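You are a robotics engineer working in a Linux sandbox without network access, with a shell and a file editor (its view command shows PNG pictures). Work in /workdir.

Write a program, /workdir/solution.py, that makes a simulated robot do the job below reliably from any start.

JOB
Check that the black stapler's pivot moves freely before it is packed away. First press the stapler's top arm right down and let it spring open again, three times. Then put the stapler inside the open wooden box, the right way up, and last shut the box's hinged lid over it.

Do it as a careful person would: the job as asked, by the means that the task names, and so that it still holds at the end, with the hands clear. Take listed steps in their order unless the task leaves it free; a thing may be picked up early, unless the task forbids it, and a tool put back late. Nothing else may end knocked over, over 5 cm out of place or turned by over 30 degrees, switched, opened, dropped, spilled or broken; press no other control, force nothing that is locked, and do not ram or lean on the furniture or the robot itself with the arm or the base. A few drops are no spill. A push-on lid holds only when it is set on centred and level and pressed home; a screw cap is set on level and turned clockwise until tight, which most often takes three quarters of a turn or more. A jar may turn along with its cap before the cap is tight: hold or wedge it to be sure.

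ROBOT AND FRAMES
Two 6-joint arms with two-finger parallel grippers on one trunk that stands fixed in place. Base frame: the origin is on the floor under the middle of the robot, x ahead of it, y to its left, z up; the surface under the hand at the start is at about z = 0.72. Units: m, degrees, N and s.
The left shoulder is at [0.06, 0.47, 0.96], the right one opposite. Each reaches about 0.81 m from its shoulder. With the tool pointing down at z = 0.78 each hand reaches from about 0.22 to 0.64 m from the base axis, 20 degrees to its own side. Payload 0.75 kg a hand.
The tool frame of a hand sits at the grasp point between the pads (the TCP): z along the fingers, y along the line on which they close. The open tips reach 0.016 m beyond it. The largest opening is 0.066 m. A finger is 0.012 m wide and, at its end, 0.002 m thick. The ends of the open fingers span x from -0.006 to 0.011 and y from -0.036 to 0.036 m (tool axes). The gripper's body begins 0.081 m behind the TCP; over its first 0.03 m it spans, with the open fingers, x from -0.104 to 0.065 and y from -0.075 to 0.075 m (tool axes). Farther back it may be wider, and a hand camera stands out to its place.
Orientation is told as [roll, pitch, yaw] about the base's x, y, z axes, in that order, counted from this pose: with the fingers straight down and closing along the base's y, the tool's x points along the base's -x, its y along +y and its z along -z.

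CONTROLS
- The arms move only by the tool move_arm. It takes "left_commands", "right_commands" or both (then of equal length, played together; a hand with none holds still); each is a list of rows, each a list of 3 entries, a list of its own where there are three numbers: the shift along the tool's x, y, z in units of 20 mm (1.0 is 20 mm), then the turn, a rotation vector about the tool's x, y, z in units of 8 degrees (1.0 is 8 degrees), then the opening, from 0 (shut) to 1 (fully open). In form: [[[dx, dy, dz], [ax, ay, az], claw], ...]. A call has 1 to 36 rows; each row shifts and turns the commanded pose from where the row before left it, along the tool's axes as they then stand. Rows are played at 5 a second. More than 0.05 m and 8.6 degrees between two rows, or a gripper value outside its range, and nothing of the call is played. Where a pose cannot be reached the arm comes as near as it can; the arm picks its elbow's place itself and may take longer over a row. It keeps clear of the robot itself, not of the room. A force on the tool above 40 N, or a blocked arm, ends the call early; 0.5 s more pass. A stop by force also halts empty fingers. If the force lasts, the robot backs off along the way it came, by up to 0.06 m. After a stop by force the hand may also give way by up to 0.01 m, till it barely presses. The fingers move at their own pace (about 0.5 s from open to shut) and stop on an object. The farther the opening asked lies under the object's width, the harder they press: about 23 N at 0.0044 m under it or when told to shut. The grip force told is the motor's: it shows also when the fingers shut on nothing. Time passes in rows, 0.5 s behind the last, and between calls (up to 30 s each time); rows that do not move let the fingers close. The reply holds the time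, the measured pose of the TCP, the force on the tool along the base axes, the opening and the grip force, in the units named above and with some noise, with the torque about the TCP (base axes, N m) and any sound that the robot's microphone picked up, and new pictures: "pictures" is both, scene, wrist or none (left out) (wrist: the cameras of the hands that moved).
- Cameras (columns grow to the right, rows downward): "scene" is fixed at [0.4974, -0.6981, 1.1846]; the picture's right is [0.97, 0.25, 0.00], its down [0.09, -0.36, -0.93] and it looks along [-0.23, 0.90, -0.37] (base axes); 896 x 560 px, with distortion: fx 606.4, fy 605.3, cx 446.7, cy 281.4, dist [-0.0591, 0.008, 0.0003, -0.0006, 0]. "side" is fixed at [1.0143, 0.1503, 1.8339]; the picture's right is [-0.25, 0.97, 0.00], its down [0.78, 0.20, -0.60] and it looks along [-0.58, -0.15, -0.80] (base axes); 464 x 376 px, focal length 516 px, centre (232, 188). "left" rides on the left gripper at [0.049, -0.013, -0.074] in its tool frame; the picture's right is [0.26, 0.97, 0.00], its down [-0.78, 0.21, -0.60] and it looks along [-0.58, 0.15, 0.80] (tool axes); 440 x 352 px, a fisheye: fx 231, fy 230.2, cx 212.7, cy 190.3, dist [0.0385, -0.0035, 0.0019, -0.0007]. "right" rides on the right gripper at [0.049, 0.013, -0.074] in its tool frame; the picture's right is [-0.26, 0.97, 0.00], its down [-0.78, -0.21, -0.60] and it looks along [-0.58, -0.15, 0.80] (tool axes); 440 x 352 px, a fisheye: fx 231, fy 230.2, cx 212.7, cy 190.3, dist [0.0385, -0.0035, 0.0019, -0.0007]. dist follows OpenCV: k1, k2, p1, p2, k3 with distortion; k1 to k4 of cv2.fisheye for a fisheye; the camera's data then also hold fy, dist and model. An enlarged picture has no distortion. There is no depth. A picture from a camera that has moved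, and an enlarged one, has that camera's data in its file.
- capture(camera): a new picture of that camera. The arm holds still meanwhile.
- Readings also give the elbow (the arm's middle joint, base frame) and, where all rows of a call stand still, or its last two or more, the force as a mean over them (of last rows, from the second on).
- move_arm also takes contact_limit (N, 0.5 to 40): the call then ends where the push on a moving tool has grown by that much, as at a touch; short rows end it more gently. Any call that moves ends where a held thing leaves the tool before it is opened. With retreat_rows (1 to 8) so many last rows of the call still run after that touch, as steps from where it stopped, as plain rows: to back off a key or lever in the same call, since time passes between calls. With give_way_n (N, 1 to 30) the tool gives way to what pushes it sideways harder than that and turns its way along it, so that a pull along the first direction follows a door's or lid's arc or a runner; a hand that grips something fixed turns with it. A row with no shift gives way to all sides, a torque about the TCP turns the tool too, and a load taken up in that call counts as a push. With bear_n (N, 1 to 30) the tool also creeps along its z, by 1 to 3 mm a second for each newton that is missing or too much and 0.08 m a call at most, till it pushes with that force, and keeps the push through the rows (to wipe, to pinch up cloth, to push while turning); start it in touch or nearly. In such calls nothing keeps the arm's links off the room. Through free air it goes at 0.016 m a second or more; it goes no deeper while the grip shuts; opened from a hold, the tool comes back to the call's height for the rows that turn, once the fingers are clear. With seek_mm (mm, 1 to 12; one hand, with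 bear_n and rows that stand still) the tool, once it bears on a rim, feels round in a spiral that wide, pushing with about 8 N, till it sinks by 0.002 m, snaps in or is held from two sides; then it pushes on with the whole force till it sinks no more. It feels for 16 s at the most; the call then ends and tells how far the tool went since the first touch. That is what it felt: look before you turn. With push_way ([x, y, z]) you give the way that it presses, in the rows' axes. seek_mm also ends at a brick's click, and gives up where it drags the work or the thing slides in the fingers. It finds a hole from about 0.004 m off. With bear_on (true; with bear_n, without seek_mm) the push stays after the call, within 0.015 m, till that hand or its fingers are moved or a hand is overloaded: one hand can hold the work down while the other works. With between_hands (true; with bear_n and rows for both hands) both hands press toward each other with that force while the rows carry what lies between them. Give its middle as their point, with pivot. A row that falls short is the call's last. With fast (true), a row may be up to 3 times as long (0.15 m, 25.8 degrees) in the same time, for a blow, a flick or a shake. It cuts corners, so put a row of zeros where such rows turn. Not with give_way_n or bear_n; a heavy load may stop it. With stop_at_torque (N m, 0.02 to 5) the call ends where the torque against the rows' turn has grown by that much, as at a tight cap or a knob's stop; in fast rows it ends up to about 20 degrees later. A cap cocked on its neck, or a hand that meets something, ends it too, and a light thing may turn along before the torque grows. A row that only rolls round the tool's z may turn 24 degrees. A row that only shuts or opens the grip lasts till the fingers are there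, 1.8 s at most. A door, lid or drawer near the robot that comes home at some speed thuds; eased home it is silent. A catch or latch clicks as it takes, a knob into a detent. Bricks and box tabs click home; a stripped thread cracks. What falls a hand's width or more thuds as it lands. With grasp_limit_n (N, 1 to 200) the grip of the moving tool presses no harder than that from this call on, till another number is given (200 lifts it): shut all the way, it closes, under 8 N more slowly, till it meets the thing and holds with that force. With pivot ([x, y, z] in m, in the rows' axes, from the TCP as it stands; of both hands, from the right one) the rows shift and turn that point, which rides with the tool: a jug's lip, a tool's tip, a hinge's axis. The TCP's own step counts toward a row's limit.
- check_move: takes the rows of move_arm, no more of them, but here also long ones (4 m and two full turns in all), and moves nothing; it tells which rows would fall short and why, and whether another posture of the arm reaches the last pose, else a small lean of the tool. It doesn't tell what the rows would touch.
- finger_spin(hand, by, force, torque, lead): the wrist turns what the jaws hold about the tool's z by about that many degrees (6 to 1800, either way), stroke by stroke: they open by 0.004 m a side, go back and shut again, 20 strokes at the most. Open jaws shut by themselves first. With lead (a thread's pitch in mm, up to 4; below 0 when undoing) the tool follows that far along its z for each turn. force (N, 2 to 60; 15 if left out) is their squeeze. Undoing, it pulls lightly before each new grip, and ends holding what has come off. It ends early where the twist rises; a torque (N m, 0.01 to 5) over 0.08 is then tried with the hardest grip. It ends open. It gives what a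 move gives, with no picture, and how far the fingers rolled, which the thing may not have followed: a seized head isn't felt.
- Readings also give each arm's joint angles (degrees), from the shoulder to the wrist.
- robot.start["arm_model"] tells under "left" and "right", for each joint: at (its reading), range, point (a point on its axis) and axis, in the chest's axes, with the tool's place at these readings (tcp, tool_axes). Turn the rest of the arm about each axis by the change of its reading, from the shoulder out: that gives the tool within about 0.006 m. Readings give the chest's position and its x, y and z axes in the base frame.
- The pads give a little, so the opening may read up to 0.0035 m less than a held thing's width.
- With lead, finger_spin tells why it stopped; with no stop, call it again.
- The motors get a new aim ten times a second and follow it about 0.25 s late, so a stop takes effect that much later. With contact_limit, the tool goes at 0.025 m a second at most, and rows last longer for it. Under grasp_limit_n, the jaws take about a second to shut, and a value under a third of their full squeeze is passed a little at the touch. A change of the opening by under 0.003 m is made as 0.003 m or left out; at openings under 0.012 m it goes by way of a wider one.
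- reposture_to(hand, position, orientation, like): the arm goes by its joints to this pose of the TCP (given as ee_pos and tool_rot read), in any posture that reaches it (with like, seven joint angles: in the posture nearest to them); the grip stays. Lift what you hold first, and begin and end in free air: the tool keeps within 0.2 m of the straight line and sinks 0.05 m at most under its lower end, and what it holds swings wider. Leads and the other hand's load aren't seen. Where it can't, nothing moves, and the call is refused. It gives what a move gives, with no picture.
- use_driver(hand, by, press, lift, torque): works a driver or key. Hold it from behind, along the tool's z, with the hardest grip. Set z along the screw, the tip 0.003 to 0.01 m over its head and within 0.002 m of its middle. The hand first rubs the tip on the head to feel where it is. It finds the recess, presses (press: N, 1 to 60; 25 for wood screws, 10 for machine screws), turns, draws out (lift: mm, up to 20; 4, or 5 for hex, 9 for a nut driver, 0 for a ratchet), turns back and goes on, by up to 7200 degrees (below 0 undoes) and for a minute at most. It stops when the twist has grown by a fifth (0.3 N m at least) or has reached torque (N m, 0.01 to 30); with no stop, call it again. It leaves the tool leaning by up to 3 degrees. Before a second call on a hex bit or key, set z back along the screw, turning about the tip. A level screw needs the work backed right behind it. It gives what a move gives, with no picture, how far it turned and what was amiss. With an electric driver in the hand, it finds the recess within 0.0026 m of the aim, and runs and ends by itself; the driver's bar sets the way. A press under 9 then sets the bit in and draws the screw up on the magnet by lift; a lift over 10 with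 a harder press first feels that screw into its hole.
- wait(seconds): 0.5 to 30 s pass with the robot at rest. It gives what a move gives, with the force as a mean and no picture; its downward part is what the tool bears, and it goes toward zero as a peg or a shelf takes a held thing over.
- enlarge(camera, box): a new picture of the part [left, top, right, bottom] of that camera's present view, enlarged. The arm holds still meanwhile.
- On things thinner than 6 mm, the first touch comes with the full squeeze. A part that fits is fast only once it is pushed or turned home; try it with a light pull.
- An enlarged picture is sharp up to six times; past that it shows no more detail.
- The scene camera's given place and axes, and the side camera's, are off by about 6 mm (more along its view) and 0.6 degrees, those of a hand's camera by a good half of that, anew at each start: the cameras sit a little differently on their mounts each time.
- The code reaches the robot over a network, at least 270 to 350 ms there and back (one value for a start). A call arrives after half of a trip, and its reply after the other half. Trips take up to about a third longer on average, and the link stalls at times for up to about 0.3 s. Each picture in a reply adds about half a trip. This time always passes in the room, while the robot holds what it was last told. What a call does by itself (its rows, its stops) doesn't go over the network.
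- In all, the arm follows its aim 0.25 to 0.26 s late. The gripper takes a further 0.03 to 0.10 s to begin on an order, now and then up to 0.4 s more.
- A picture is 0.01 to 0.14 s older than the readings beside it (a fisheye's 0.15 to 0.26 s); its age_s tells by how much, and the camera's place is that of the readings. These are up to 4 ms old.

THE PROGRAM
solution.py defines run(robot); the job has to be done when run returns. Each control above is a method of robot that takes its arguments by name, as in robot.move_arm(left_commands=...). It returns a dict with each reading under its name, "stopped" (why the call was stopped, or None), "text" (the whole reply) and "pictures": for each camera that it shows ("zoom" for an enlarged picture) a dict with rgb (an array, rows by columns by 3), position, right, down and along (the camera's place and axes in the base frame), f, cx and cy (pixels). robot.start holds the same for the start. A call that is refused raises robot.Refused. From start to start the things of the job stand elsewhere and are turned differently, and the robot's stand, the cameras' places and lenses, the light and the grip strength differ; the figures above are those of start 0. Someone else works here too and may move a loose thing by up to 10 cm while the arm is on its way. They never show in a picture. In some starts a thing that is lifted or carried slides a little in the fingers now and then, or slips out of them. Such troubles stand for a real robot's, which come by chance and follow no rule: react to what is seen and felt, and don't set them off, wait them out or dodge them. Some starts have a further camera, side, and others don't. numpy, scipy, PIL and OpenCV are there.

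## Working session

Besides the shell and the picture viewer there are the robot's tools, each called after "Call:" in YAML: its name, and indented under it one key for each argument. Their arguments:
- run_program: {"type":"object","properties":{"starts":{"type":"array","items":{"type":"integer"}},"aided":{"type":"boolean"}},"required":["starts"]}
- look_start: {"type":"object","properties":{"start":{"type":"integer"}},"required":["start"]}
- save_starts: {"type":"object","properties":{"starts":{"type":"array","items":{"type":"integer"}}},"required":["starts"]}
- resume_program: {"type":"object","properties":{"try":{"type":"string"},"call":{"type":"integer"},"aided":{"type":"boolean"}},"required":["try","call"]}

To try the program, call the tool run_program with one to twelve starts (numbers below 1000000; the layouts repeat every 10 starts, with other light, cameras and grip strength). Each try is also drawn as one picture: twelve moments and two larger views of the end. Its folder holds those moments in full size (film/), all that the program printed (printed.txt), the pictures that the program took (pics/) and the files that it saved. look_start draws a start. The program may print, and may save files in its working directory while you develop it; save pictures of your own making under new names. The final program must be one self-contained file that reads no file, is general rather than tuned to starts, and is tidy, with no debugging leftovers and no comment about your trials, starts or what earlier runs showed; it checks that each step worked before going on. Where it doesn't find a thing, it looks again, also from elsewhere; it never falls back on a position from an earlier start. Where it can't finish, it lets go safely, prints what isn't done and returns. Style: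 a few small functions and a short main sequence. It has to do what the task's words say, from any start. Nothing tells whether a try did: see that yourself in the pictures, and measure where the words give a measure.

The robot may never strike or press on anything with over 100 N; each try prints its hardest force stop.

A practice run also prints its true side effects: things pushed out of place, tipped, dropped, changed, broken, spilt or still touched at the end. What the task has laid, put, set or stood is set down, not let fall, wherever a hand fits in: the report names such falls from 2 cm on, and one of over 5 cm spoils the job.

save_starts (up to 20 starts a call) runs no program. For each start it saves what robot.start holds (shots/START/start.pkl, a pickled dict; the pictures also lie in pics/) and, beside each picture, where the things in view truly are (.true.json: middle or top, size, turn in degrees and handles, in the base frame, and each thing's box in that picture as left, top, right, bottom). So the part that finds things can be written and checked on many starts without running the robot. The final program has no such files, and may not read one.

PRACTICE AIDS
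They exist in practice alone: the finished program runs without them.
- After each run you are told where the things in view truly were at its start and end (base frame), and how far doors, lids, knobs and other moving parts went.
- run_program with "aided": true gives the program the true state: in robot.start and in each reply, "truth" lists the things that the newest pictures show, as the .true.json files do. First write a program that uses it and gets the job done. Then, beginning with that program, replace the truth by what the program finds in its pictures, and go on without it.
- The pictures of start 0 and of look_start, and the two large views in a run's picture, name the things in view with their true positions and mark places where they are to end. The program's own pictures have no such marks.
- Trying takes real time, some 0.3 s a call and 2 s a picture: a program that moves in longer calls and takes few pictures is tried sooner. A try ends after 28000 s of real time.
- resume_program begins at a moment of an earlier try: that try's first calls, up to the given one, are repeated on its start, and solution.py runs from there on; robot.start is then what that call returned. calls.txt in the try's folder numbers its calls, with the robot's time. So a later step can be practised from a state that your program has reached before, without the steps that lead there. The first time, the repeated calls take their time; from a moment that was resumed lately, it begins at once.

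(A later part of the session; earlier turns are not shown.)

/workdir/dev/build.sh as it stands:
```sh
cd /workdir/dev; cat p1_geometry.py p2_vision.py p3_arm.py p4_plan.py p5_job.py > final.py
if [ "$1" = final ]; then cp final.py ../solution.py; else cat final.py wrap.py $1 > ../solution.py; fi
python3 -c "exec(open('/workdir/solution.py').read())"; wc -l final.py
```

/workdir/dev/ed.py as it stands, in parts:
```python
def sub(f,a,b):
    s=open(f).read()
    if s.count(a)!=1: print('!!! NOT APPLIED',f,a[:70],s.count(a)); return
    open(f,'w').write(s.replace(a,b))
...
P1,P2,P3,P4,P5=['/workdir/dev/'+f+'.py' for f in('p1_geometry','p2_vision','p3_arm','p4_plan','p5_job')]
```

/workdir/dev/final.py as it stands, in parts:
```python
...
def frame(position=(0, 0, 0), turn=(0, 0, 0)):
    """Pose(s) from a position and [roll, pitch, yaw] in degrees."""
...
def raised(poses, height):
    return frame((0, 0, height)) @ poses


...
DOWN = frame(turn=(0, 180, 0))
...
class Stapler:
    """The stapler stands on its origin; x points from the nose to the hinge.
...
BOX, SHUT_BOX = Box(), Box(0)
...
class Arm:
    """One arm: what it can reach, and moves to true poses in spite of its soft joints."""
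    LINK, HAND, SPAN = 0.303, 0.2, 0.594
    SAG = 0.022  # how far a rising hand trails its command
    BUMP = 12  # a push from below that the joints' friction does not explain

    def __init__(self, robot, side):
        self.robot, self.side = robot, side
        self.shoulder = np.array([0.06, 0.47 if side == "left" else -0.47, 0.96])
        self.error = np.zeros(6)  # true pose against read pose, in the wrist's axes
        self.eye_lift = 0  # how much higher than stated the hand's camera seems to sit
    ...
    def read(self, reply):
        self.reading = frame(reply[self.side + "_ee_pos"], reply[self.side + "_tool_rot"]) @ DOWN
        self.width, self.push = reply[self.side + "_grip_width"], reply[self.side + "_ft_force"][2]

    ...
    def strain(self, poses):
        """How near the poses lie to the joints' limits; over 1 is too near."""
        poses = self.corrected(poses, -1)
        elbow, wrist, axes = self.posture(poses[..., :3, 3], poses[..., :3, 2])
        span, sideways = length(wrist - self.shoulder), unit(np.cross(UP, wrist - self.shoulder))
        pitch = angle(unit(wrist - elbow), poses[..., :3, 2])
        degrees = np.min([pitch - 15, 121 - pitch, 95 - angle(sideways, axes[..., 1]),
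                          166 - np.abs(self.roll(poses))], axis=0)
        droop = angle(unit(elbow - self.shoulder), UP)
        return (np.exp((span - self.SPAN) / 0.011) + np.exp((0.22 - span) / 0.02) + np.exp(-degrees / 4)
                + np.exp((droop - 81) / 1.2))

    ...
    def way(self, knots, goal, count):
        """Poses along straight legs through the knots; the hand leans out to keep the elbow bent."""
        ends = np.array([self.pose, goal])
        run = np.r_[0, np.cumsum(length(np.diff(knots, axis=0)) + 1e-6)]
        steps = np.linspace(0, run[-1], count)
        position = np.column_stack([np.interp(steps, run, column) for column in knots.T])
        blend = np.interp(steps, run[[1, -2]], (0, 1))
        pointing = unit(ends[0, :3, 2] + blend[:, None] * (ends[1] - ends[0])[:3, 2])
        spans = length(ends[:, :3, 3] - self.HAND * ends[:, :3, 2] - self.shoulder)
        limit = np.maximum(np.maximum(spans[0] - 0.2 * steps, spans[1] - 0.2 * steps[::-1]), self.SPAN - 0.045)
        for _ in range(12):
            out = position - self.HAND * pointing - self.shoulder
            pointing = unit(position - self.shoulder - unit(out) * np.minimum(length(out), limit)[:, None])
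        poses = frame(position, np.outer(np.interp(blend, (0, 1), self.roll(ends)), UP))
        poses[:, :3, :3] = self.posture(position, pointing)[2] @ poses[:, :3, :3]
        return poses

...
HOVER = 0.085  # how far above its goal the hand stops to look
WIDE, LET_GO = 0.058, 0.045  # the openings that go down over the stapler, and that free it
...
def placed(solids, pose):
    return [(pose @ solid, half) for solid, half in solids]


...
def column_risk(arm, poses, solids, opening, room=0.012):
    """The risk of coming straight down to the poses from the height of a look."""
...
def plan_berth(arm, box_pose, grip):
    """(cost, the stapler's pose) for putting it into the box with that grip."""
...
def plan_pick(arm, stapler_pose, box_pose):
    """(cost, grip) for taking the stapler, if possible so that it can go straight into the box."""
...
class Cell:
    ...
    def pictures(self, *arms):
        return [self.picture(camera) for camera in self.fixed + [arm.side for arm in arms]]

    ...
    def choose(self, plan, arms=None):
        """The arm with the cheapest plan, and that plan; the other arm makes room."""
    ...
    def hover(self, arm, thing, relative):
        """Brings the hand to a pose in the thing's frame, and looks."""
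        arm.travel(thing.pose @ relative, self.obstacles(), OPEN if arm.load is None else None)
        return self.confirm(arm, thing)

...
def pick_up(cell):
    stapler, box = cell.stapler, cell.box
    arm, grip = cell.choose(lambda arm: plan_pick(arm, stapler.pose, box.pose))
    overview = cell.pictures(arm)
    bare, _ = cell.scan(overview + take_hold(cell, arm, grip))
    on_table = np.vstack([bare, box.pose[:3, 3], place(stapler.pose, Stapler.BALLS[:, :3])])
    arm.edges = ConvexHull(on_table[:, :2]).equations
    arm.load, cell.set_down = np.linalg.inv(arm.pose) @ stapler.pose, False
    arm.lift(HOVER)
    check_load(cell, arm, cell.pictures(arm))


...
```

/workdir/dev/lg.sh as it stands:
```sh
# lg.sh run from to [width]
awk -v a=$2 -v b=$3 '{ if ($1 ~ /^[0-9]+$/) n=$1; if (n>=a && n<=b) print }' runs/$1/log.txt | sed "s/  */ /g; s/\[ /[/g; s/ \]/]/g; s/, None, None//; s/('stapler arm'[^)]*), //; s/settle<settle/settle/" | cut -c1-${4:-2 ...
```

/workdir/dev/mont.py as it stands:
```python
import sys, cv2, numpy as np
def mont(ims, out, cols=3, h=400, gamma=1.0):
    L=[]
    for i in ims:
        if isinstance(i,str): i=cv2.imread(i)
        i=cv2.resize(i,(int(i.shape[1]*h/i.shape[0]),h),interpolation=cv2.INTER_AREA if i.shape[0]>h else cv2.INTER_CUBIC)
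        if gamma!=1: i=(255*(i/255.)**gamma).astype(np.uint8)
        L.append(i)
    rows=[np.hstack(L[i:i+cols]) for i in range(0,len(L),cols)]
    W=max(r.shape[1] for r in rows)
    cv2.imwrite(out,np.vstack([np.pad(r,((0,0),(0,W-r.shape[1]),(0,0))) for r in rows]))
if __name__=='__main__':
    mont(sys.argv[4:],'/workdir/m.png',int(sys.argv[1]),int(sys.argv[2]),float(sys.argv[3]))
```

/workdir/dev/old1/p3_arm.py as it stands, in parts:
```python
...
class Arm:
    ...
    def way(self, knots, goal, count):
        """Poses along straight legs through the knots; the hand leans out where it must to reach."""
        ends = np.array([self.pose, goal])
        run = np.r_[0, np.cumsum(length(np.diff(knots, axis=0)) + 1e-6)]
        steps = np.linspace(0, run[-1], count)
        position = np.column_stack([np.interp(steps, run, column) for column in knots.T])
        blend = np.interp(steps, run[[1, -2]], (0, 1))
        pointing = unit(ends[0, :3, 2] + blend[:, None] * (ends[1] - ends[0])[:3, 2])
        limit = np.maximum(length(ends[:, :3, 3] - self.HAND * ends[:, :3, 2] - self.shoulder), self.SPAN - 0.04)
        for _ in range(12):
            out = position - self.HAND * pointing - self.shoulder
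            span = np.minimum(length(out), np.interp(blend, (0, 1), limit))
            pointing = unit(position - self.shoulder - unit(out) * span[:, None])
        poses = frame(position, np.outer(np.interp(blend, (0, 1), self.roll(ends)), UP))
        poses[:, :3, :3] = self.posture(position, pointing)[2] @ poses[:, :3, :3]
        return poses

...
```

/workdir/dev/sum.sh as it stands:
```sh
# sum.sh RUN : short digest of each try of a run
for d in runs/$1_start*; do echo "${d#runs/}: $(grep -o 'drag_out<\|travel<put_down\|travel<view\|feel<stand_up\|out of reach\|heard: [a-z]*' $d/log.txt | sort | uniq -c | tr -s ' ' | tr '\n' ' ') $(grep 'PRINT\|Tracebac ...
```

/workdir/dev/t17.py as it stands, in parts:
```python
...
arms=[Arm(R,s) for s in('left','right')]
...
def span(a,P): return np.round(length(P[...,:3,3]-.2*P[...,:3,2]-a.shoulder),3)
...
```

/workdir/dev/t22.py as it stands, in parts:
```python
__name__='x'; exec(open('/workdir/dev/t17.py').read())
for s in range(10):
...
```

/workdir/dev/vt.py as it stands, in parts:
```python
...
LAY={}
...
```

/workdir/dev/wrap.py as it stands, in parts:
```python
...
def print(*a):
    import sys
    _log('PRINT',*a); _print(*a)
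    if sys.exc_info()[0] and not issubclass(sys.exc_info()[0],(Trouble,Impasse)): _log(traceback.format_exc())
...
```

View /workdir/runs/033_start126/film.png

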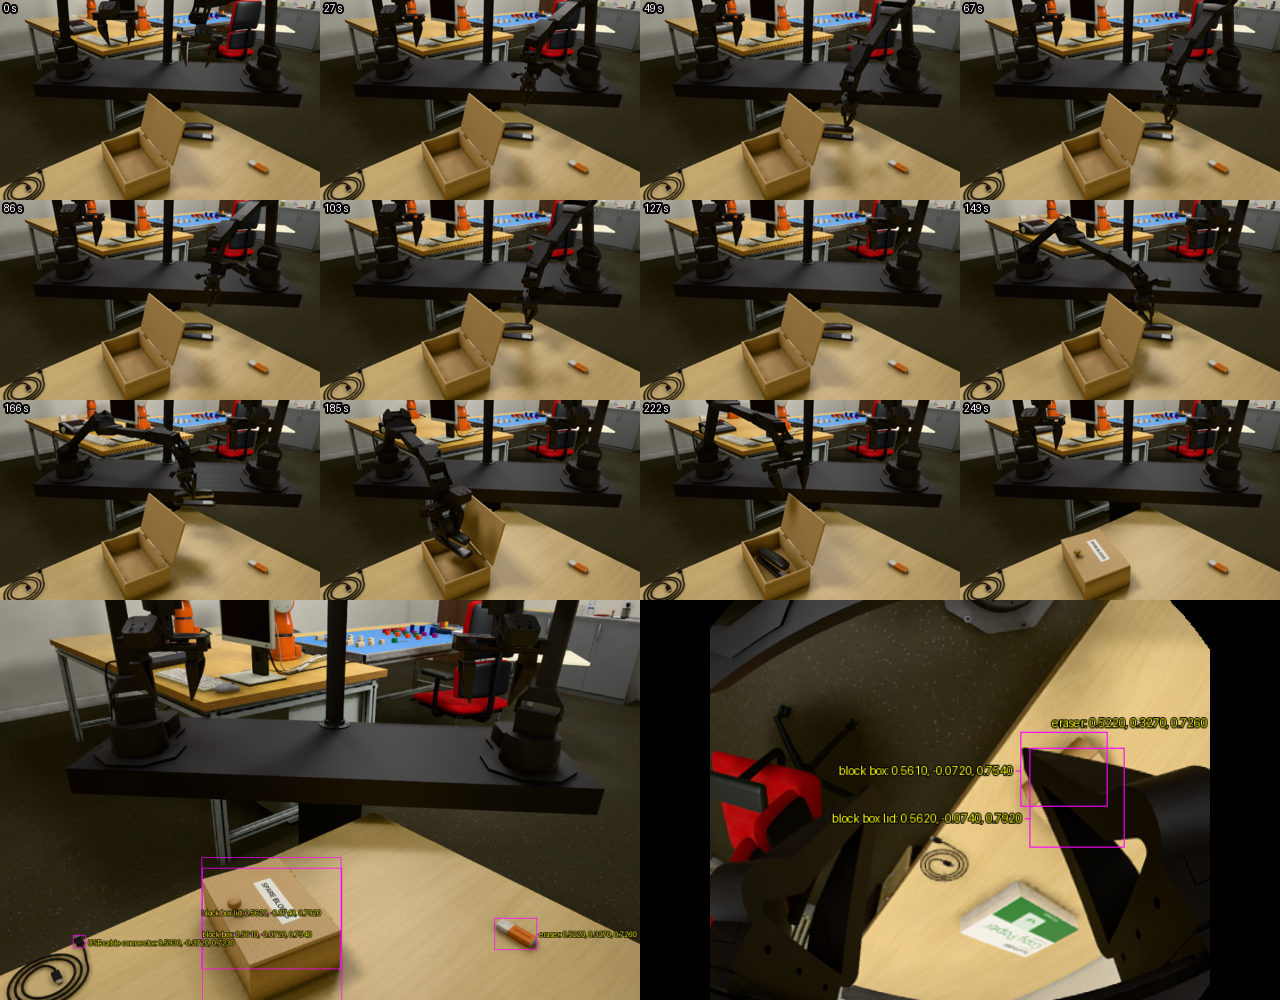

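```bash
cd /workdir; cat dev/t17.py; cat dev/ed.py
```

```text
exec(open('/workdir/dev/vt.py').read())
class R: start=pickle.load(open('shots/0/start.pkl','rb'))
arms=[Arm(R,s) for s in('left','right')]
def lean(P): return np.round(np.arccos(-P[...,2,2])/DEG)
def span(a,P): return np.round(length(P[...,:3,3]-.2*P[...,:3,2]-a.shoulder),3)
def best(f):
    o=[f(a) for a in arms]; i=int(np.argmin([x[0] for x in o])); return arms[i],*o[i]
def report(S,X,v=True):
    sol=placed(BOX.solids,X); t0=time.time()
    a0,c0,t=best(lambda a:plan_press(a,S,sol)); t1=time.time()
    a,c,g=best(lambda a:plan_pick(a,S,X)); cb,b=plan_berth(a,X,g); t2=time.time()
    al,cl,sw=best(lambda a:plan_lid(a,X))
    if v: print(f'press {a0.side[0]} {c0:.2f}',lean(t),round(np.arctan2(t[1,1],t[0,1])/DEG-90),span(a0,S@t),f'| pick {a.side[0]} {c:.2f} berth {cb:.2f}',g[0,3].round(3),lean(g),span(a,S@g),span(a,b@g),f'| lid {al.side[0]} {cl:.2f}  {t1-t0:.1f} {t2-t1:.1f}')
    return c0,c,cb,cl
def moved(T,rng):
    d=rng.uniform(.05,.1); a=rng.uniform(0,2*np.pi)
    return frame((d*np.cos(a),d*np.sin(a),0))@T@frame(turn=(0,0,rng.uniform(-10,10)))
FOOT=grid(np.linspace(-.075,.075,9),(-.019,.019),(.01,.05))
if __name__=='__main__':
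  if sys.argv[1]=='base':
    for s in range(10):
        print(s,end=' '); report(LAY[s,'stapler'],LAY[s,'block box'])
  else:
    rng=np.random.default_rng(int(sys.argv[2])); n=0
    for s in list(range(10))*int(sys.argv[3]):
        while True:
            S,X=LAY[s,'stapler'],LAY[s,'block box']
            if sys.argv[1]=='st': S=moved(S,rng)
            else: X=moved(X,rng)
            gap=distance(place(S,FOOT),placed(BOX.body,X)).min()
            if gap>.01 and place(S,FOOT)[:,0].min()>.17: break
        r=report(S,X,False); n+=1
        if max(r)==np.inf: print(s,np.round(r,1),'gap',round(gap,3),S[:2,3].round(2),X[:2,3].round(2),flush=True)
    print('n',n)
def sub(f,a,b):
    s=open(f).read()
    if s.count(a)!=1: print('!!! NOT APPLIED',f,a[:70],s.count(a)); return
    open(f,'w').write(s.replace(a,b))
def between(f,a,b,new):
    s=open(f).read()
    if a not in s: print('!!! NOT APPLIED',f,a); return
    i=s.index(a); j=s.index(b,i) if b else len(s); open(f,'w').write(s[:i]+new+s[j:])
P1,P2,P3,P4,P5=['/workdir/dev/'+f+'.py' for f in('p1_geometry','p2_vision','p3_arm','p4_plan','p5_job')]
```

```bash
cd /workdir; export OMP_NUM_THREADS=1 OPENBLAS_NUM_THREADS=1; cat dev/vt.py | head -20; python3 dev/t17.py base
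cat > dev/t33.py <<'E'
__name__='x'
exec(open('/workdir/dev/t17.py').read())
S,X=LAY[6,'stapler'],LAY[6,'block box']; a=arms[1]
for pitch in range(-50,51,5):
  for flip in (0,180):
    g=frame((Stapler.BALANCE,0,0.045))@frame(turn=(0,pitch,0))@frame(turn=(0,0,flip))@DOWN
    r=column_risk(a,(S@g)[None],placed(BOX.solids,X),WIDE)[0]
    if r<5:
        cb,b=plan_berth(a,X,g); print(pitch,flip,round(r,2),span(a,S@g),span(a,raised(S@g,.107)),'berth',round(cb,2),span(a,b@g))
E
python3 dev/t33.py
```

```text
import sys,glob,pickle,json,time; sys.path.insert(0,'/workdir/dev')
for f in ('p1_geometry','p2_vision','p3_arm','p4_plan','p5_job'): exec(open(f'/workdir/dev/{f}.py').read())
from mont import mont
np.set_printoptions(precision=4, suppress=True, linewidth=200)
def tthing(things,name):
    for t in things:
        if t['name']==name and 'centre' in t: return t
def tpose(t): return frame((*t['centre'][:2],t['foot_top_z'][0]),(0,0,t['yaw']))
LAY={}
for s in range(20):
    for f in glob.glob(f'/workdir/shots/{s}/pics/*.true.json'):
        th=json.load(open(f))['things']
        for n in('stapler','block box'):
            if tthing(th,n): LAY[s%10,n]=tpose(tthing(th,n))
def tool(r,side): return frame(r[side+'_ee_pos'],r[side+'_tool_rot'])@DOWN
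def cell_of(r):
    class R:
        start=r
        def capture(camera): return r
    return Cell(R)
0 press l 0.23 5.0 15 0.474 | pick r 1.44 berth 0.79 0.009 25.0 0.549 0.575 | lid r 0.44  0.2 1.1
1 press l 0.21 15.0 0 0.311 | pick l 0.80 berth 0.63 0.009 10.0 0.324 0.533 | lid l 0.59  0.1 3.4
2 press r 0.27 0.0 -195 0.476 | pick r 2.02 berth 0.63 0.009 25.0 0.496 0.362 | lid r 0.96  0.2 3.2
3 press l 0.20 10.0 0 0.368 | pick l 1.31 berth 1.10 0.009 20.0 0.384 0.574 | lid l 0.73  0.1 0.8
4 press l 0.15 10.0 0 0.312 | pick l 0.94 berth 0.67 0.009 20.0 0.304 0.551 | lid l 0.48  0.1 1.7
5 press l 0.12 0.0 -180 0.387 | pick l 1.63 berth 1.29 0.009 25.0 0.396 0.581 | lid l 0.96  0.1 0.6
6 press l 0.13 0.0 0 0.428 | pick r 1.53 berth 0.66 0.009 25.0 0.584 0.546 | lid r 0.22  0.1 1.1
7 press l 0.71 30.0 -120 0.406 | pick l 1.71 berth 0.65 0.009 25.0 0.457 0.539 | lid l 0.27  0.1 2.4
8 press l 0.15 0.0 -180 0.425 | pick l 0.98 berth 0.69 0.009 20.0 0.363 0.548 | lid l 0.27  0.1 1.7
9 press l 0.19 5.0 -180 0.415 | pick l 1.39 berth 0.82 0.009 30.0 0.381 0.558 | lid l 0.57  0.2 0.9
20 0 4.0 0.599 0.607 berth 1.33 0.564
20 180 3.95 0.599 0.607 berth 0.72 0.563
25 0 0.68 0.584 0.592 berth 1.24 0.548
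25 180 0.62 0.584 0.592 berth 0.64 0.546
30 0 0.48 0.571 0.577 berth 1.33 0.533
30 180 0.39 0.571 0.577 berth 0.77 0.531
35 0 1.75 0.558 0.562 berth 1.22 0.544
35 180 0.73 0.558 0.562 berth 0.89 0.543
40 180 1.85 0.546 0.548 berth 0.95 0.528
45 180 4.97 0.536 0.536 berth 1.56 0.516
```

```bash
cd /workdir; export OMP_NUM_THREADS=1 OPENBLAS_NUM_THREADS=1; cp -r dev dev_bak_033 2>/dev/null; rm -f dev_bak_033/*.pkl; du -sh dev_bak_033; python3 - <<'E'
exec(open('dev/ed.py').read())
sub(P3,"LINK, HAND, SPAN = 0.303, 0.2, 0.594","LINK, HAND, SPAN = 0.303, 0.2, 0.59")
sub(P3,"np.exp((span - self.SPAN) / 0.011)","np.exp((span - self.SPAN) / 0.015)")
sub(P3,"self.SPAN - 0.045)","self.SPAN - 0.04)")
sub(P5,"""    arm, grip = cell.choose(lambda arm: plan_pick(arm, stapler.pose, box.pose))
    overview = cell.pictures(arm)
    bare, _""","""    arm, grip = cell.choose(lambda arm: plan_pick(arm, stapler.pose, box.pose))
    overview = cell.pictures(arm)
    cell.hover(arm, stapler, raised(grip, HOVER))  # the look tells how this hand truly stands, so plan again
    _, grip = cell.choose(lambda arm: plan_pick(arm, stapler.pose, box.pose), [arm])
    bare, _""")
E
python3 dev/t17.py base; (python3 dev/t17.py st 1 6 > o1.txt &  python3 dev/t17.py bx 2 6 > o2.txt; wait); cat o1.txt o2.txt
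```

```text
508K	dev_bak_033
0 press l 0.23 5.0 15 0.474 | pick r 1.58 berth 0.92 0.009 30.0 0.538 0.56 | lid r 0.57  0.2 0.9
1 press l 0.21 15.0 0 0.311 | pick l 0.82 berth 0.65 0.009 10.0 0.324 0.533 | lid l 0.67  0.1 3.2
2 press r 0.27 0.0 -195 0.476 | pick r 2.02 berth 0.63 0.009 25.0 0.496 0.362 | lid r 0.96  0.1 2.7
3 press l 0.20 10.0 0 0.368 | pick l 1.48 berth 1.18 0.009 25.0 0.389 0.562 | lid l 0.86  0.1 0.7
4 press l 0.15 10.0 0 0.312 | pick l 1.00 berth 0.72 0.009 20.0 0.304 0.551 | lid l 0.52  0.1 1.8
5 press l 0.12 0.0 -180 0.387 | pick l 1.87 berth 1.53 0.009 25.0 0.396 0.581 | lid l 1.18  0.1 0.7
6 press l 0.13 0.0 0 0.428 | pick r 1.71 berth 0.83 0.009 30.0 0.571 0.531 | lid r 0.28  0.1 0.8
7 press l 0.71 30.0 -120 0.406 | pick l 1.73 berth 0.68 0.009 25.0 0.457 0.539 | lid l 0.29  0.1 1.9
8 press l 0.15 0.0 -180 0.425 | pick l 1.03 berth 0.74 0.009 20.0 0.363 0.548 | lid l 0.38  0.1 1.5
9 press l 0.19 5.0 -180 0.415 | pick l 1.48 berth 0.90 0.009 30.0 0.381 0.558 | lid l 0.67  0.1 0.7
0 [0.8 inf inf 0.6] gap 0.014 [0.39 0.05] [ 0.52 -0.01]
6 [0.2 3.8 inf 0.3] gap 0.054 [0.41 0.06] [ 0.56 -0.07]
7 [0.8 inf 1.3 0.3] gap 0.029 [0.33 0.08] [ 0.44 -0.03]
0 [0.9 inf inf 0.6] gap 0.06 [0.41 0.11] [ 0.52 -0.01]
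6 [0.1 3.1 inf 0.3] gap 0.159 [0.42 0.19] [ 0.56 -0.07]
2 [0.7 inf inf 1. ] gap 0.011 [ 0.33 -0.1 ] [ 0.29 -0.25]
6 [0.1 3.1 inf 0.3] gap 0.221 [0.35 0.21] [ 0.56 -0.07]
0 [0.4 inf inf 0.6] gap 0.08 [0.37 0.11] [ 0.52 -0.01]
n 60
5 [0.1 3.2 inf 2.1] gap 0.218 [0.32 0.19] [ 0.56 -0.08]
3 [0.2 3.2 inf 2.5] gap 0.22 [0.29 0.18] [0.66 0.04]
0 [0.9 inf 2.2 0.5] gap 0.033 [0.32 0.08] [0.47 0.01]
2 [0.2 3.3 inf 1.1] gap 0.065 [ 0.28 -0.08] [ 0.21 -0.29]
3 [0.2 3.2 inf 1.3] gap 0.236 [0.29 0.18] [0.67 0.07]
5 [0.1 3.2 inf 1.6] gap 0.211 [0.32 0.19] [ 0.54 -0.09]
6 [0.1 3.2 inf 0.5] gap 0.073 [0.36 0.13] [ 0.55 -0.02]
0 [0.9 inf 1.7 0.6] gap 0.021 [0.32 0.08] [0.46 0.01]
3 [0.2 3.2 inf 1.4] gap 0.202 [0.29 0.18] [0.61 0.01]
5 [0.1 3.2 inf 1.2] gap 0.246 [0.32 0.19] [ 0.55 -0.13]
9 [0.1 3.2 inf 0.7] gap 0.117 [0.33 0.13] [ 0.44 -0.11]
0 [0.2 3.2 inf 1.9] gap 0.055 [0.32 0.08] [0.58 0.07]
5 [0.1 3.2 inf 1.8] gap 0.239 [0.32 0.19] [ 0.55 -0.11]
6 [0.1 3.2 inf 0.7] gap 0.074 [0.36 0.13] [0.57 0.01]
n 60
```

```bash
cd /workdir; export OMP_NUM_THREADS=1 OPENBLAS_NUM_THREADS=1; sed 's#/workdir/dev/{f}#/workdir/dev_bak_033/{f}#' dev/vt.py > dev/vt_old.py; sed 's#vt.py#vt_old.py#' dev/t17.py > dev/t17_old.py; (python3 dev/t17_old.py st 1 6 > o1.txt &  python3 dev/t17_old.py bx 2 6 > o2.txt; wait); wc -l o1.txt o2.txt; sh dev/build.sh
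```

```text
   9 o1.txt
  12 o2.txt
  21 total
1250 final.py
```

Call:
run_program:
  starts: [116,126,136,135,133,140]

```text
start 116: the program ran to its end; ended at 224 s after 148 calls; force stops 0; side effects: none; picture: runs/034_start116/film.png
truly, at the start (base frame, m): stapler arm middle [0.362, 0.127, 0.761], turned to -0.0 degrees (shut 0.0, open 9.0); stapler middle [0.362, 0.129, 0.736], turned -96.0 degrees; block box top [0.561, -0.072, 0.726], turned -57.0 degrees; block box lid middle [0.511, 0.005, 0.858], turned to 104.0 degrees (shut 0.0, open 104.0); block box middle [0.561, -0.072, 0.754], turned -57.0 degrees
truly, at the end (base frame, m): stapler arm middle [0.566, -0.072, 0.767], turned to -0.0 degrees (shut 0.0, open 9.0); block box lid middle [0.562, -0.074, 0.792], turned to -0.0 degrees (shut 0.0, open 104.0); eraser middle [0.522, 0.327, 0.726], turned -135.0 degrees
truly, parts that move: stapler arm turns from 0 (shut) to 9 (open) degrees: -0 at the start, -0 to 9 on the way, -0 at the end; block box lid turns from 0 (shut) to 104 (open) degrees: 104 at the start, -0 to 104 on the way, -0 at the end

start 126: the program ran to its end; ended at 343 s after 229 calls; force stops 0; side effects: none; picture: runs/034_start126/film.png
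truly, at the start (base frame, m): stapler arm middle [0.362, 0.127, 0.761], turned to -0.0 degrees (shut 0.0, open 9.0); stapler middle [0.362, 0.129, 0.736], turned -96.0 degrees; block box top [0.561, -0.072, 0.726], turned -57.0 degrees; block box lid middle [0.511, 0.005, 0.858], turned to 104.0 degrees (shut 0.0, open 104.0); block box middle [0.561, -0.072, 0.754], turned -57.0 degrees; eraser middle [0.522, 0.327, 0.726], turned -135.0 degrees
truly, at the end (base frame, m): stapler arm middle [0.562, -0.077, 0.767], turned to -0.0 degrees (shut 0.0, open 9.0); stapler middle [0.563, -0.076, 0.742], turned -133.0 degrees; block box lid middle [0.561, -0.075, 0.792], turned to -0.0 degrees (shut 0.0, open 104.0); block box middle [0.56, -0.073, 0.754], turned -57.0 degrees; USB cable connector middle [0.593, -0.372, 0.723], turned -135.0 degrees
truly, parts that move: stapler arm turns from 0 (shut) to 9 (open) degrees: -0 at the start, -0 to 9 on the way, -0 at the end; block box lid turns from 0 (shut) to 104 (open) degrees: 104 at the start, -0 to 104 on the way, -0 at the end
test_pivot: the stapler is not where it was
pack_stapler: the stapler has to be gripped anew

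start 136: the program ran to its end; ended at 235 s after 160 calls; force stops 0; side effects: none; picture: runs/034_start136/film.png
truly, at the start (base frame, m): stapler arm middle [0.362, 0.127, 0.761], turned to -0.0 degrees (shut 0.0, open 9.0); stapler middle [0.362, 0.129, 0.736], turned -96.0 degrees; block box top [0.561, -0.072, 0.726], turned -57.0 degrees; block box lid middle [0.511, 0.005, 0.858], turned to 104.0 degrees (shut 0.0, open 104.0); block box middle [0.561, -0.072, 0.754], turned -57.0 degrees; eraser middle [0.522, 0.327, 0.726], turned -135.0 degrees
truly, at the end (base frame, m): stapler arm middle [0.567, -0.072, 0.767], turned to -0.0 degrees (shut 0.0, open 9.0); stapler middle [0.568, -0.071, 0.742], turned -139.0 degrees; block box lid middle [0.563, -0.074, 0.792], turned to -0.0 degrees (shut 0.0, open 104.0); eraser middle [0.522, 0.327, 0.726], turned -135.0 degrees
truly, parts that move: stapler arm turns from 0 (shut) to 9 (open) degrees: -0 at the start, -0 to 9 on the way, -0 at the end; block box lid turns from 0 (shut) to 104 (open) degrees: 104 at the start, -0 to 104 on the way, -0 at the end
test_pivot: the stapler is not where it was

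start 135: the program ran to its end; ended at 212 s after 145 calls; force stops 0; side effects: none; picture: runs/034_start135/film.png
truly, at the start (base frame, m): stapler arm middle [0.316, 0.185, 0.761], turned to -0.0 degrees (shut 0.0, open 9.0); stapler middle [0.317, 0.186, 0.736], turned -137.0 degrees; block box top [0.482, -0.061, 0.726], turned -117.0 degrees; block box lid middle [0.524, 0.021, 0.858], turned to 104.0 degrees (shut 0.0, open 104.0); eraser middle [0.441, 0.229, 0.726], turned -135.0 degrees; block box middle [0.482, -0.061, 0.754], turned -117.0 degrees
truly, at the end (base frame, m): stapler arm middle [0.487, -0.068, 0.767], turned to -0.0 degrees (shut 0.0, open 9.0); stapler middle [0.489, -0.069, 0.742], turned 161.0 degrees; block box top [0.482, -0.061, 0.726], turned -117.0 degrees; block box lid middle [0.481, -0.062, 0.792], turned to -0.0 degrees (shut 0.0, open 104.0); eraser middle [0.441, 0.229, 0.726], turned -135.0 degrees; block box middle [0.482, -0.061, 0.754], turned -117.0 degrees
truly, parts that move: stapler arm turns from 0 (shut) to 9 (open) degrees: -0 at the start, -0 to 9 on the way, -0 at the end; block box lid turns from 0 (shut) to 104 (open) degrees: 104 at the start, -0 to 104 on the way, -0 at the end

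start 133: the program ran to its end; ended at 209 s after 148 calls; force stops 0; side effects: none; picture: runs/034_start133/film.png
truly, at the start (base frame, m): stapler arm middle [0.29, 0.184, 0.761], turned to -0.0 degrees (shut 0.0, open 9.0); stapler middle [0.289, 0.183, 0.736], turned 32.0 degrees; block box top [0.601, 0.086, 0.726], turned -104.0 degrees; block box lid middle [0.623, 0.176, 0.858], turned to 104.0 degrees (shut 0.0, open 104.0); block box middle [0.601, 0.086, 0.754], turned -104.0 degrees; USB cable connector middle [0.452, -0.301, 0.723], turned -135.0 degrees; eraser middle [0.448, 0.378, 0.726], turned -135.0 degrees; USB cable connector middle [0.528, -0.293, 0.723], turned 45.0 degrees; USB cable middle [0.53, -0.304, 0.722]
truly, at the end (base frame, m): stapler arm middle [0.598, 0.09, 0.767], turned to -0.0 degrees (shut 0.0, open 9.0); stapler middle [0.599, 0.089, 0.742], turned 174.0 degrees; block box top [0.601, 0.086, 0.726], turned -104.0 degrees; block box lid middle [0.601, 0.085, 0.792], turned to -0.0 degrees (shut 0.0, open 104.0); eraser middle [0.448, 0.378, 0.726], turned -135.0 degrees; USB cable connector middle [0.452, -0.301, 0.723], turned -135.0 degrees; USB cable connector middle [0.528, -0.293, 0.723], turned 45.0 degrees; USB cable middle [0.53, -0.304, 0.722]
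truly, parts that move: stapler arm turns from 0 (shut) to 9 (open) degrees: -0 at the start, -0 to 9 on the way, -0 at the end; block box lid turns from 0 (shut) to 104 (open) degrees: 104 at the start, -0 to 104 on the way, -0 at the end

start 140: the program ran to its end; ended at 223 s after 153 calls; force stops 0; side effects: none; picture: runs/034_start140/film.png
truly, at the start (base frame, m): stapler arm middle [0.323, 0.076, 0.761], turned to -0.0 degrees (shut 0.0, open 9.0); stapler middle [0.322, 0.076, 0.736], turned 26.0 degrees; block box top [0.52, -0.011, 0.726], turned -67.0 degrees; block box lid middle [0.485, 0.073, 0.858], turned to 104.0 degrees (shut 0.0, open 104.0); block box middle [0.52, -0.011, 0.754], turned -67.0 degrees; USB cable connector middle [0.487, -0.336, 0.723], turned -135.0 degrees; USB cable connector middle [0.563, -0.329, 0.723], turned 45.0 degrees; USB cable middle [0.566, -0.339, 0.722]; eraser middle [0.432, 0.291, 0.726], turned -135.0 degrees
truly, at the end (base frame, m): stapler arm middle [0.522, -0.018, 0.767], turned to -0.0 degrees (shut 0.0, open 9.0); stapler middle [0.521, -0.018, 0.742], turned 37.0 degrees; block box lid middle [0.521, -0.013, 0.792], turned to -0.0 degrees (shut 0.0, open 104.0); eraser middle [0.432, 0.291, 0.726], turned -135.0 degrees; USB cable connector middle [0.487, -0.336, 0.723], turned -135.0 degrees; USB cable connector middle [0.563, -0.329, 0.723], turned 45.0 degrees; USB cable middle [0.566, -0.339, 0.722]
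truly, parts that move: stapler arm turns from 0 (shut) to 9 (open) degrees: -0 at the start, -0 to 9 on the way, -0 at the end; block box lid turns from 0 (shut) to 104 (open) degrees: 104 at the start, -0 to 104 on the way, -0 at the end
```

```bash
cd /workdir; sh dev/sum.sh 034; sh dev/lg.sh 034_start126 85 200 175 | grep -v "settle at"
```

```text
034_start116:  4 heard: thud  1 travel<put_down   
034_start126:  3 heard: thud  2 travel<put_down  1 travel<view  test_pivot: the stapler is not where it was|pack_stapler: the stapler has to be gripped anew| 
034_start133:  4 heard: thud  1 travel<put_down   
034_start135:  4 heard: thud  1 travel<put_down   
034_start136:  3 heard: thud  1 travel<put_down  test_pivot: the stapler is not where it was| 
034_start140:  4 heard: thud  1 travel<put_down   
 86 SEE stapler [0.4367 0.1326 0.72 0. -0. -56.9] [0.72 0.71 0.71] [93 58 101] ev 104 others [] [1.1 -1.1 -2.1 5.7 -8.4 -0.4 6.]
 87 t=120 l grip<press_once at [0.4093 0.1725 0.81] lag [1.6 -3.6 5.2 -0.5 -0.3 -0.2] F [-1.0, 0.8, 4.0] w 0.01 span 0.423 
 settled [1.4 0.3 1.8 0. 0.1 0.]
 89 t=122 l feel<press_once at [0.4115 0.1725 0.8007] lag [3.7 -3.2 6.4 -0.7 -0.6 -0.1] F [2.4, -1.2, 5.8] w 0.01 span 0.42 
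 90 t=123 l feel<press_once at [0.4106 0.1721 0.7979] lag [2.8 -3.6 7.1 -0.6 -0.7 -0.1] F [2.5, -0.3, 5.3] w 0.01 span 0.419 
 91 t=124 l feel<press_once at [0.4109 0.1721 0.7943] lag [3.1 -3.6 7. -0.6 -0.7 -0.1] F [3.0, -1.4, 5.6] w 0.01 span 0.419 
 92 t=125 l feel<press_once at [0.4111 0.172 0.7918] lag [3.3 -3.7 8.1 -0.6 -0.7 -0.1] F [2.2, -1.2, 7.8] w 0.01 span 0.419 
 93 t=126 l feel<press_once at [0.411 0.172 0.7883] lag [3.2 -3.8 8.1 -0.6 -0.7 -0.2] F [0.6, -1.0, 7.9] w 0.01 span 0.419 
 94 t=127 l feel<press_once at [0.4112 0.172 0.7854] lag [3.5 -3.8 8.7 -0.6 -0.8 -0.2] F [0.8, -0.5, 8.9] w 0.01 span 0.419 
 95 t=128 l feel<press_once at [0.4114 0.1718 0.7816] lag [3.7 -3.9 8.4 -0.6 -0.8 -0.3] F [0.3, -0.6, 9.6] w 0.01 span 0.419 
 96 t=129 l feel<press_once at [0.4114 0.1721 0.7784] lag [3.7 -3.6 8.7 -0.6 -0.8 -0.3] F [-0.7, 0.7, 9.2] w 0.01 span 0.419 
 !! heard: thud
 97 t=130 l feel<press_once at [0.4108 0.1723 0.7765] lag [3.1 -3.5 10.3 -0.6 -0.9 -0.3] F [0.3, 0.5, 11.1] w 0.01 span 0.418 
 98 t=132 l feel<press_once at [0.4111 0.1722 0.7763] lag [3.4 -3.6 13.6 -0.7 -1. -0.3] F [-5.3, 5.7, 18.6] w 0.01 span 0.418 
 99 t=134 l lift<press_once at [0.4075 0.1742 0.8241] lag [-3.6 1.9 -14.3 1.1 1.4 0.3] F [3.9, -3.1, -8.2] w 0.01 span 0.424 
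100 t=136 l travel<hover at [0.4116 0.1702 0.8864] lag [0.8 -2.1 6.3 0. -0.6 -0.3] F [3.0, -1.1, 5.0] w 0.0659 span 0.438 
103 SEE stapler [0.4355 0.1326 0.72 0. -0. -56.6] [0.73 0.75 0.72] [98 68 121] ev 122 others [] [1. -1.9 -2.3 5.6 -8.1 -0.4 7.4]
107 t=142 l travel<hover at [0.4396 0.1253 0.8529] lag [-0.8 0.1 4. -0.1 -0.2 0.1] F [-4.6, 5.4, 4.0] w 0.0659 span 0.465 
110 SEE stapler [0.4337 0.1345 0.72 0. -0. -57.4] [0.73 0.64 0.71] [99 59 123] ev 111 others [] [1.1 -0.3 -1.8 6.3 -7.6 -0.7 7.]
 settled [1.3 0.1 -0.4 -0.1 -0.2 0.]
117 SEE stapler [0.4354 0.1347 0.72 0. -0. -57.1] [0.69 0.6 0.73] [83 37 124] ev 95 others [] [1.6 -0.2 -2.5 6.7 -6.7 -0.9 7.1]
118 t=153 l grip<take_hold at [0.4394 0.1288 0.8066] lag [2.1 -2.7 5.2 -0.5 -0.5 -0.1] F [2.2, -1.7, 6.1] w 0.0581 span 0.453 
 settled [0.1 -0.7 -1.8 -0.1 -0. 0.2]
123 t=160 l grip<take_hold at [0.4401 0.1265 0.7617] lag [2.9 -3.3 6.4 -0.4 -0.7 0.3] F [-3.1, 2.9, 4.6] w 0.0348 span 0.454 
126 SEE stapler [0.4365 0.1341 0.72 0. -0. -56.9] [0.6 0.42 0.74] [61 18 92] ev 58 others [] [2.8 0.5 -3.1 7. -5.6 -1.1 8.]
127 t=165 l lift<pick_up at [0.4349 0.1311 0.8465] lag [-5.4 3.1 -22.1 1.3 1.9 -0.3] F [-0.2, -1.4, -11.4] w 0.0348 span 0.462 
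130 SEE stapler [0.4314 0.1362 0.8044 -0.5 -0.8 -57.] [0.75 0.73 0.77] [44 38 91] ev 76 others [(65, 10), (65, 10), (64, 10), (64, 9), (63, 10), (63, 11)] [3.1 -0.8 -3.3 5.8 -
134 t=180 l travel<put_down at [0.3276 0.0331 0.852] lag [2.1 -0.2 5.4 -0. -0.6 -0.1] F [1.8, -1.4, 4.1] w 0.0348 span 0.505 
137 SEE stapler [0.3317 0.0386 0.8025 -0.5 3.4 -121.6] [0.4 0.63 0.74] [52 73 93] ev 69 others [(67, 1), (60, 4), (58, 7), (54, 7), (50, 5), (33, 11)] [2.8 0.7 -2.4 4.4 -7.3 -
 settled [-0.5 0.9 -5.2 0.2 0.4 0.1]
 settled [-1.4 0.1 1.2 -0.3 -0. -0.1]
145 t=199 l feel<put_down at [0.3264 0.0367 0.786] lag [0.3 -1.7 4.3 -0.1 -0.3 -0.2] F [-2.5, 1.8, 2.8] w 0.0348 span 0.487 
146 t=200 l feel<put_down at [0.3267 0.0369 0.7825] lag [0.6 -1.4 4.4 -0. -0.3 0.] F [-2.8, 3.2, 2.9] w 0.0348 span 0.487 
147 t=202 l feel<put_down at [0.3267 0.0371 0.7787] lag [0.7 -1.3 4.1 0. -0.5 -0.] F [-2.1, 2.9, 3.0] w 0.0348 span 0.487 
148 t=203 l feel<put_down at [0.3269 0.0372 0.775] lag [0.9 -1.2 3.9 0.1 -0.4 -0.1] F [-2.3, 2.2, 4.1] w 0.0348 span 0.487 
149 t=204 l feel<put_down at [0.327 0.037 0.7717] lag [1. -1.4 4. -0.1 -0.4 -0.] F [-2.0, 1.6, 3.6] w 0.0348 span 0.487 
150 t=205 l feel<put_down at [0.3272 0.0369 0.7686] lag [1.1 -1.5 4.4 -0.1 -0.4 -0.1] F [-1.4, 3.3, 5.5] w 0.0348 span 0.487 
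151 t=206 l feel<put_down at [0.3277 0.0367 0.7681] lag [1.6 -1.7 7.4 -0.3 -0.6 -0.2] F [-0.3, 2.8, 7.7] w 0.0348 span 0.487 
152 t=208 l grip<release at [0.3273 0.0368 0.7681] lag [1.2 -1.6 7.4 -0.1 -0.5 -0.1] F [-7.2, 6.7, 1.1] w 0.0448 span 0.487 
153 t=211 l lift<release at [0.3256 0.0413 0.8565] lag [-1.5 4.4 -18.2 1.6 1.1 0.1] F [0.2, 0.4, -9.0] w 0.0448 span 0.496 
154 t=213 l grip<release at [0.3255 0.0414 0.8575] lag [-1.6 4.5 -17.2 1.7 1.1 0.] F [-4.8, 5.7, -1.0] w 0.0659 span 0.496 
157 SEE box [0.5498 -0.071 0.72 0. -0. -57.4] [0.67 0.67 0.72] [234 263 26] ev 190 others [] [2.8 0.7 -2.4 4.4 -7.3 -0.4 2.6]
157 SEE stapler [0.328 0.0424 0.72 -0. -0. -119.] [0.59 0.57 0.78] [29 57 123] ev 82 others [] [1.4 -1.2 -2.5 3.6 -8.1 -0.1 3.1]
PRINT pack_stapler: the stapler has to be gripped anew
158 t=220 l travel<park at [0.2995 0.28 1.0575] lag [-0.6 -2. -2.5 0.1 0.8 0.] F [9.5, -8.9, 5.6] w 0.0659 span 0.434 
160 SEE box [0.551 -0.0766 0.72 0. -0. -57.2] [0.68 0.67] [239 263] ev 185 others []
160 SEE stapler [0.327 0.0352 0.72 -0. -0. -119.] [0.59 0.67] [29 77] ev 37 others [(25, 12), (14, 11), (4, 20)]
160 SEE stapler [0.327 0.0353 0.72 -0. -0. -119.] [0.59 0.7] [29 73] ev 38 others [(28, 150), (26, 9), (22, 155), (21, 155), (14, 7), (13, 157)]
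161 t=229 l travel<view at [0.1609 0.0953 0.9364] lag [3. -1.6 6.7 -0.8 -0.7 0.1] F [-0.1, -1.1, 6.7] w 0.0659 span 0.409 
164 SEE stapler [0.3437 0.0447 0.72 -0. -0. -119.2] [0.59 0.79 0.8] [30 62 98] ev 84 others [(56, 4), (46, 8), (43, 153), (42, 7), (40, 167), (27, 161)] [-0.7 -3.8 -1.4 1.4 -9
165 t=237 l travel<park at [0.1999 0.2797 1.0584] lag [-0.3 -2. -1.8 0.4 0. -0.3] F [6.3, -9.4, 5.9] w 0.0659 span 0.39 
169 t=244 r travel<hover at [0.3376 0.0344 0.851] lag [-1.7 -2.4 2.1 -0.6 0.1 0.1] F [-10.0, -16.2, 2.1] w 0.0659 span 0.499 
172 SEE stapler [0.3413 0.0396 0.72 -0. -0. -119.1] [0.56 0.71 0.77] [30 43 83] ev 64 others [] [-0.5 -0.4 0.6 1. 0.4 -0.5 5.4]
 settled [-1.1 0. -1.2 -0.1 0.3 -0.1]
179 SEE stapler [0.341 0.0401 0.72 -0. -0. -119.3] [0.56 0.71 0.78] [30 44 92] ev 70 others [] [0.3 -0.5 0.7 1.6 0.3 -0.7 6.6]
180 t=255 r grip<take_hold at [0.3347 0.0305 0.806] lag [1. 1.2 4.4 0.3 -0.3 -0.1] F [-4.5, -7.0, 3.7] w 0.0581 span 0.492 
 settled [0.6 -0.3 0.5 -0.1 0.2 0.1]
184 t=260 r grip<take_hold at [0.3375 0.0339 0.7651] lag [0.4 0.9 2.4 -0.1 -0.2 0.3] F [-8.6, -16.4, 4.4] w 0.0348 span 0.493 
187 SEE stapler [0.3444 0.043 0.72 -0. -0. -118.9] [0.53 0.69 0.72] [30 35 77] ev 51 others [] [0.5 -2.3 -0.8 2.9 0.5 -1.3 6.7]
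188 t=266 r lift<pick_up at [0.3339 0.0263 0.8462] lag [-2.8 -6.5 -26.1 -2.6 1.3 -0.1] F [-1.0, -2.7, -11.8] w 0.0348 span 0.5 
191 SEE stapler [0.3403 0.0335 0.8008 -0.7 -2.1 -118.9] [0.43 0.7 0.71] [45 42 82] ev 55 others [(55, 1), (54, 2), (54, 1), (54, 1), (54, 2)] [-0.5 -1.3 -0.4 4.4 -0.2 -1.9 5.4
192 t=278 r travel<put_down at [0.5395 -0.0816 0.8609] lag [-0.4 1.9 4.3 0.1 0.2 0.3] F [4.8, 5.0, 4.3] w 0.0348 span 0.547 
195 SEE box [0.5516 -0.0802 0.72 0. 0. -57.3] [0.73 0.7 0.56] [180 201 20] ev 159 others [] [-0.5 -1.3 -0.4 4.4 -0.2 -1.9 5.4]
195 SEE stapler [0.542 -0.0785 0.8152 -2.4 -1. -138.7] [0.57 0.62 0.61] [53 41 79] ev 47 others [(46, 0), (46, 1), (45, 1), (44, 1), (44, 10), (-6, 64)] [-2.1 -0.1 0.1 11.1 0.
 settled [0.4 -0.5 -0.6 -0. 0. 0.1]
```

View /workdir/runs/034_start126/film.png

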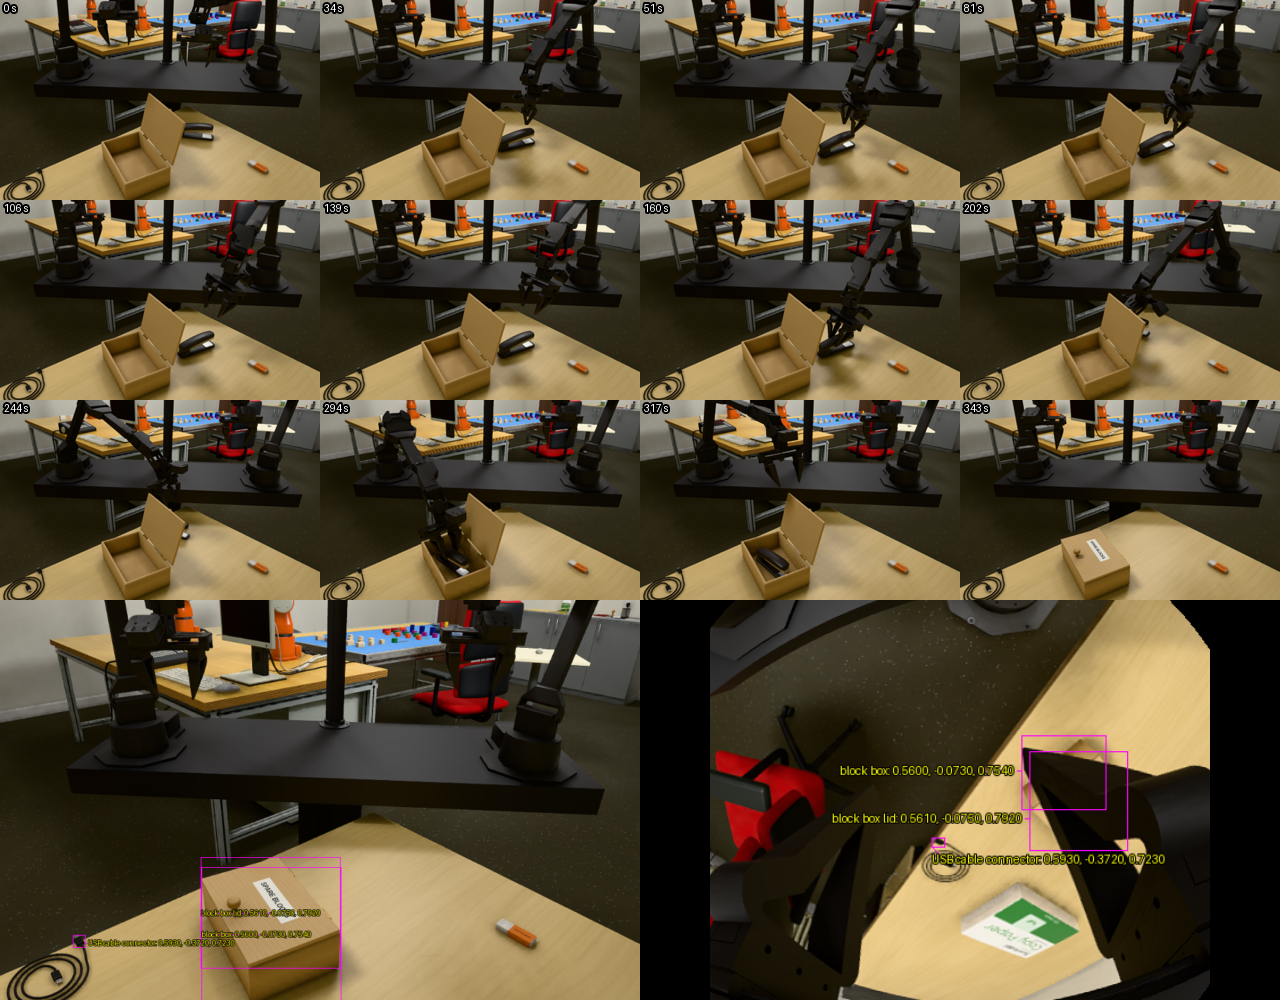

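```bash
cd /workdir; cat dev/x_noside.py; for d in runs/02[6-9]* runs/03*; do ls $d/pics 2>/dev/null | grep -q side || echo "no side: $d"; done; sh dev/build.sh x_noside.py
```

```text
_ci=Cell.__init__
def _cinit(s,r):
    _ci(s,r); s.fixed=['scene']
Cell.__init__=_cinit
1250 final.py
```

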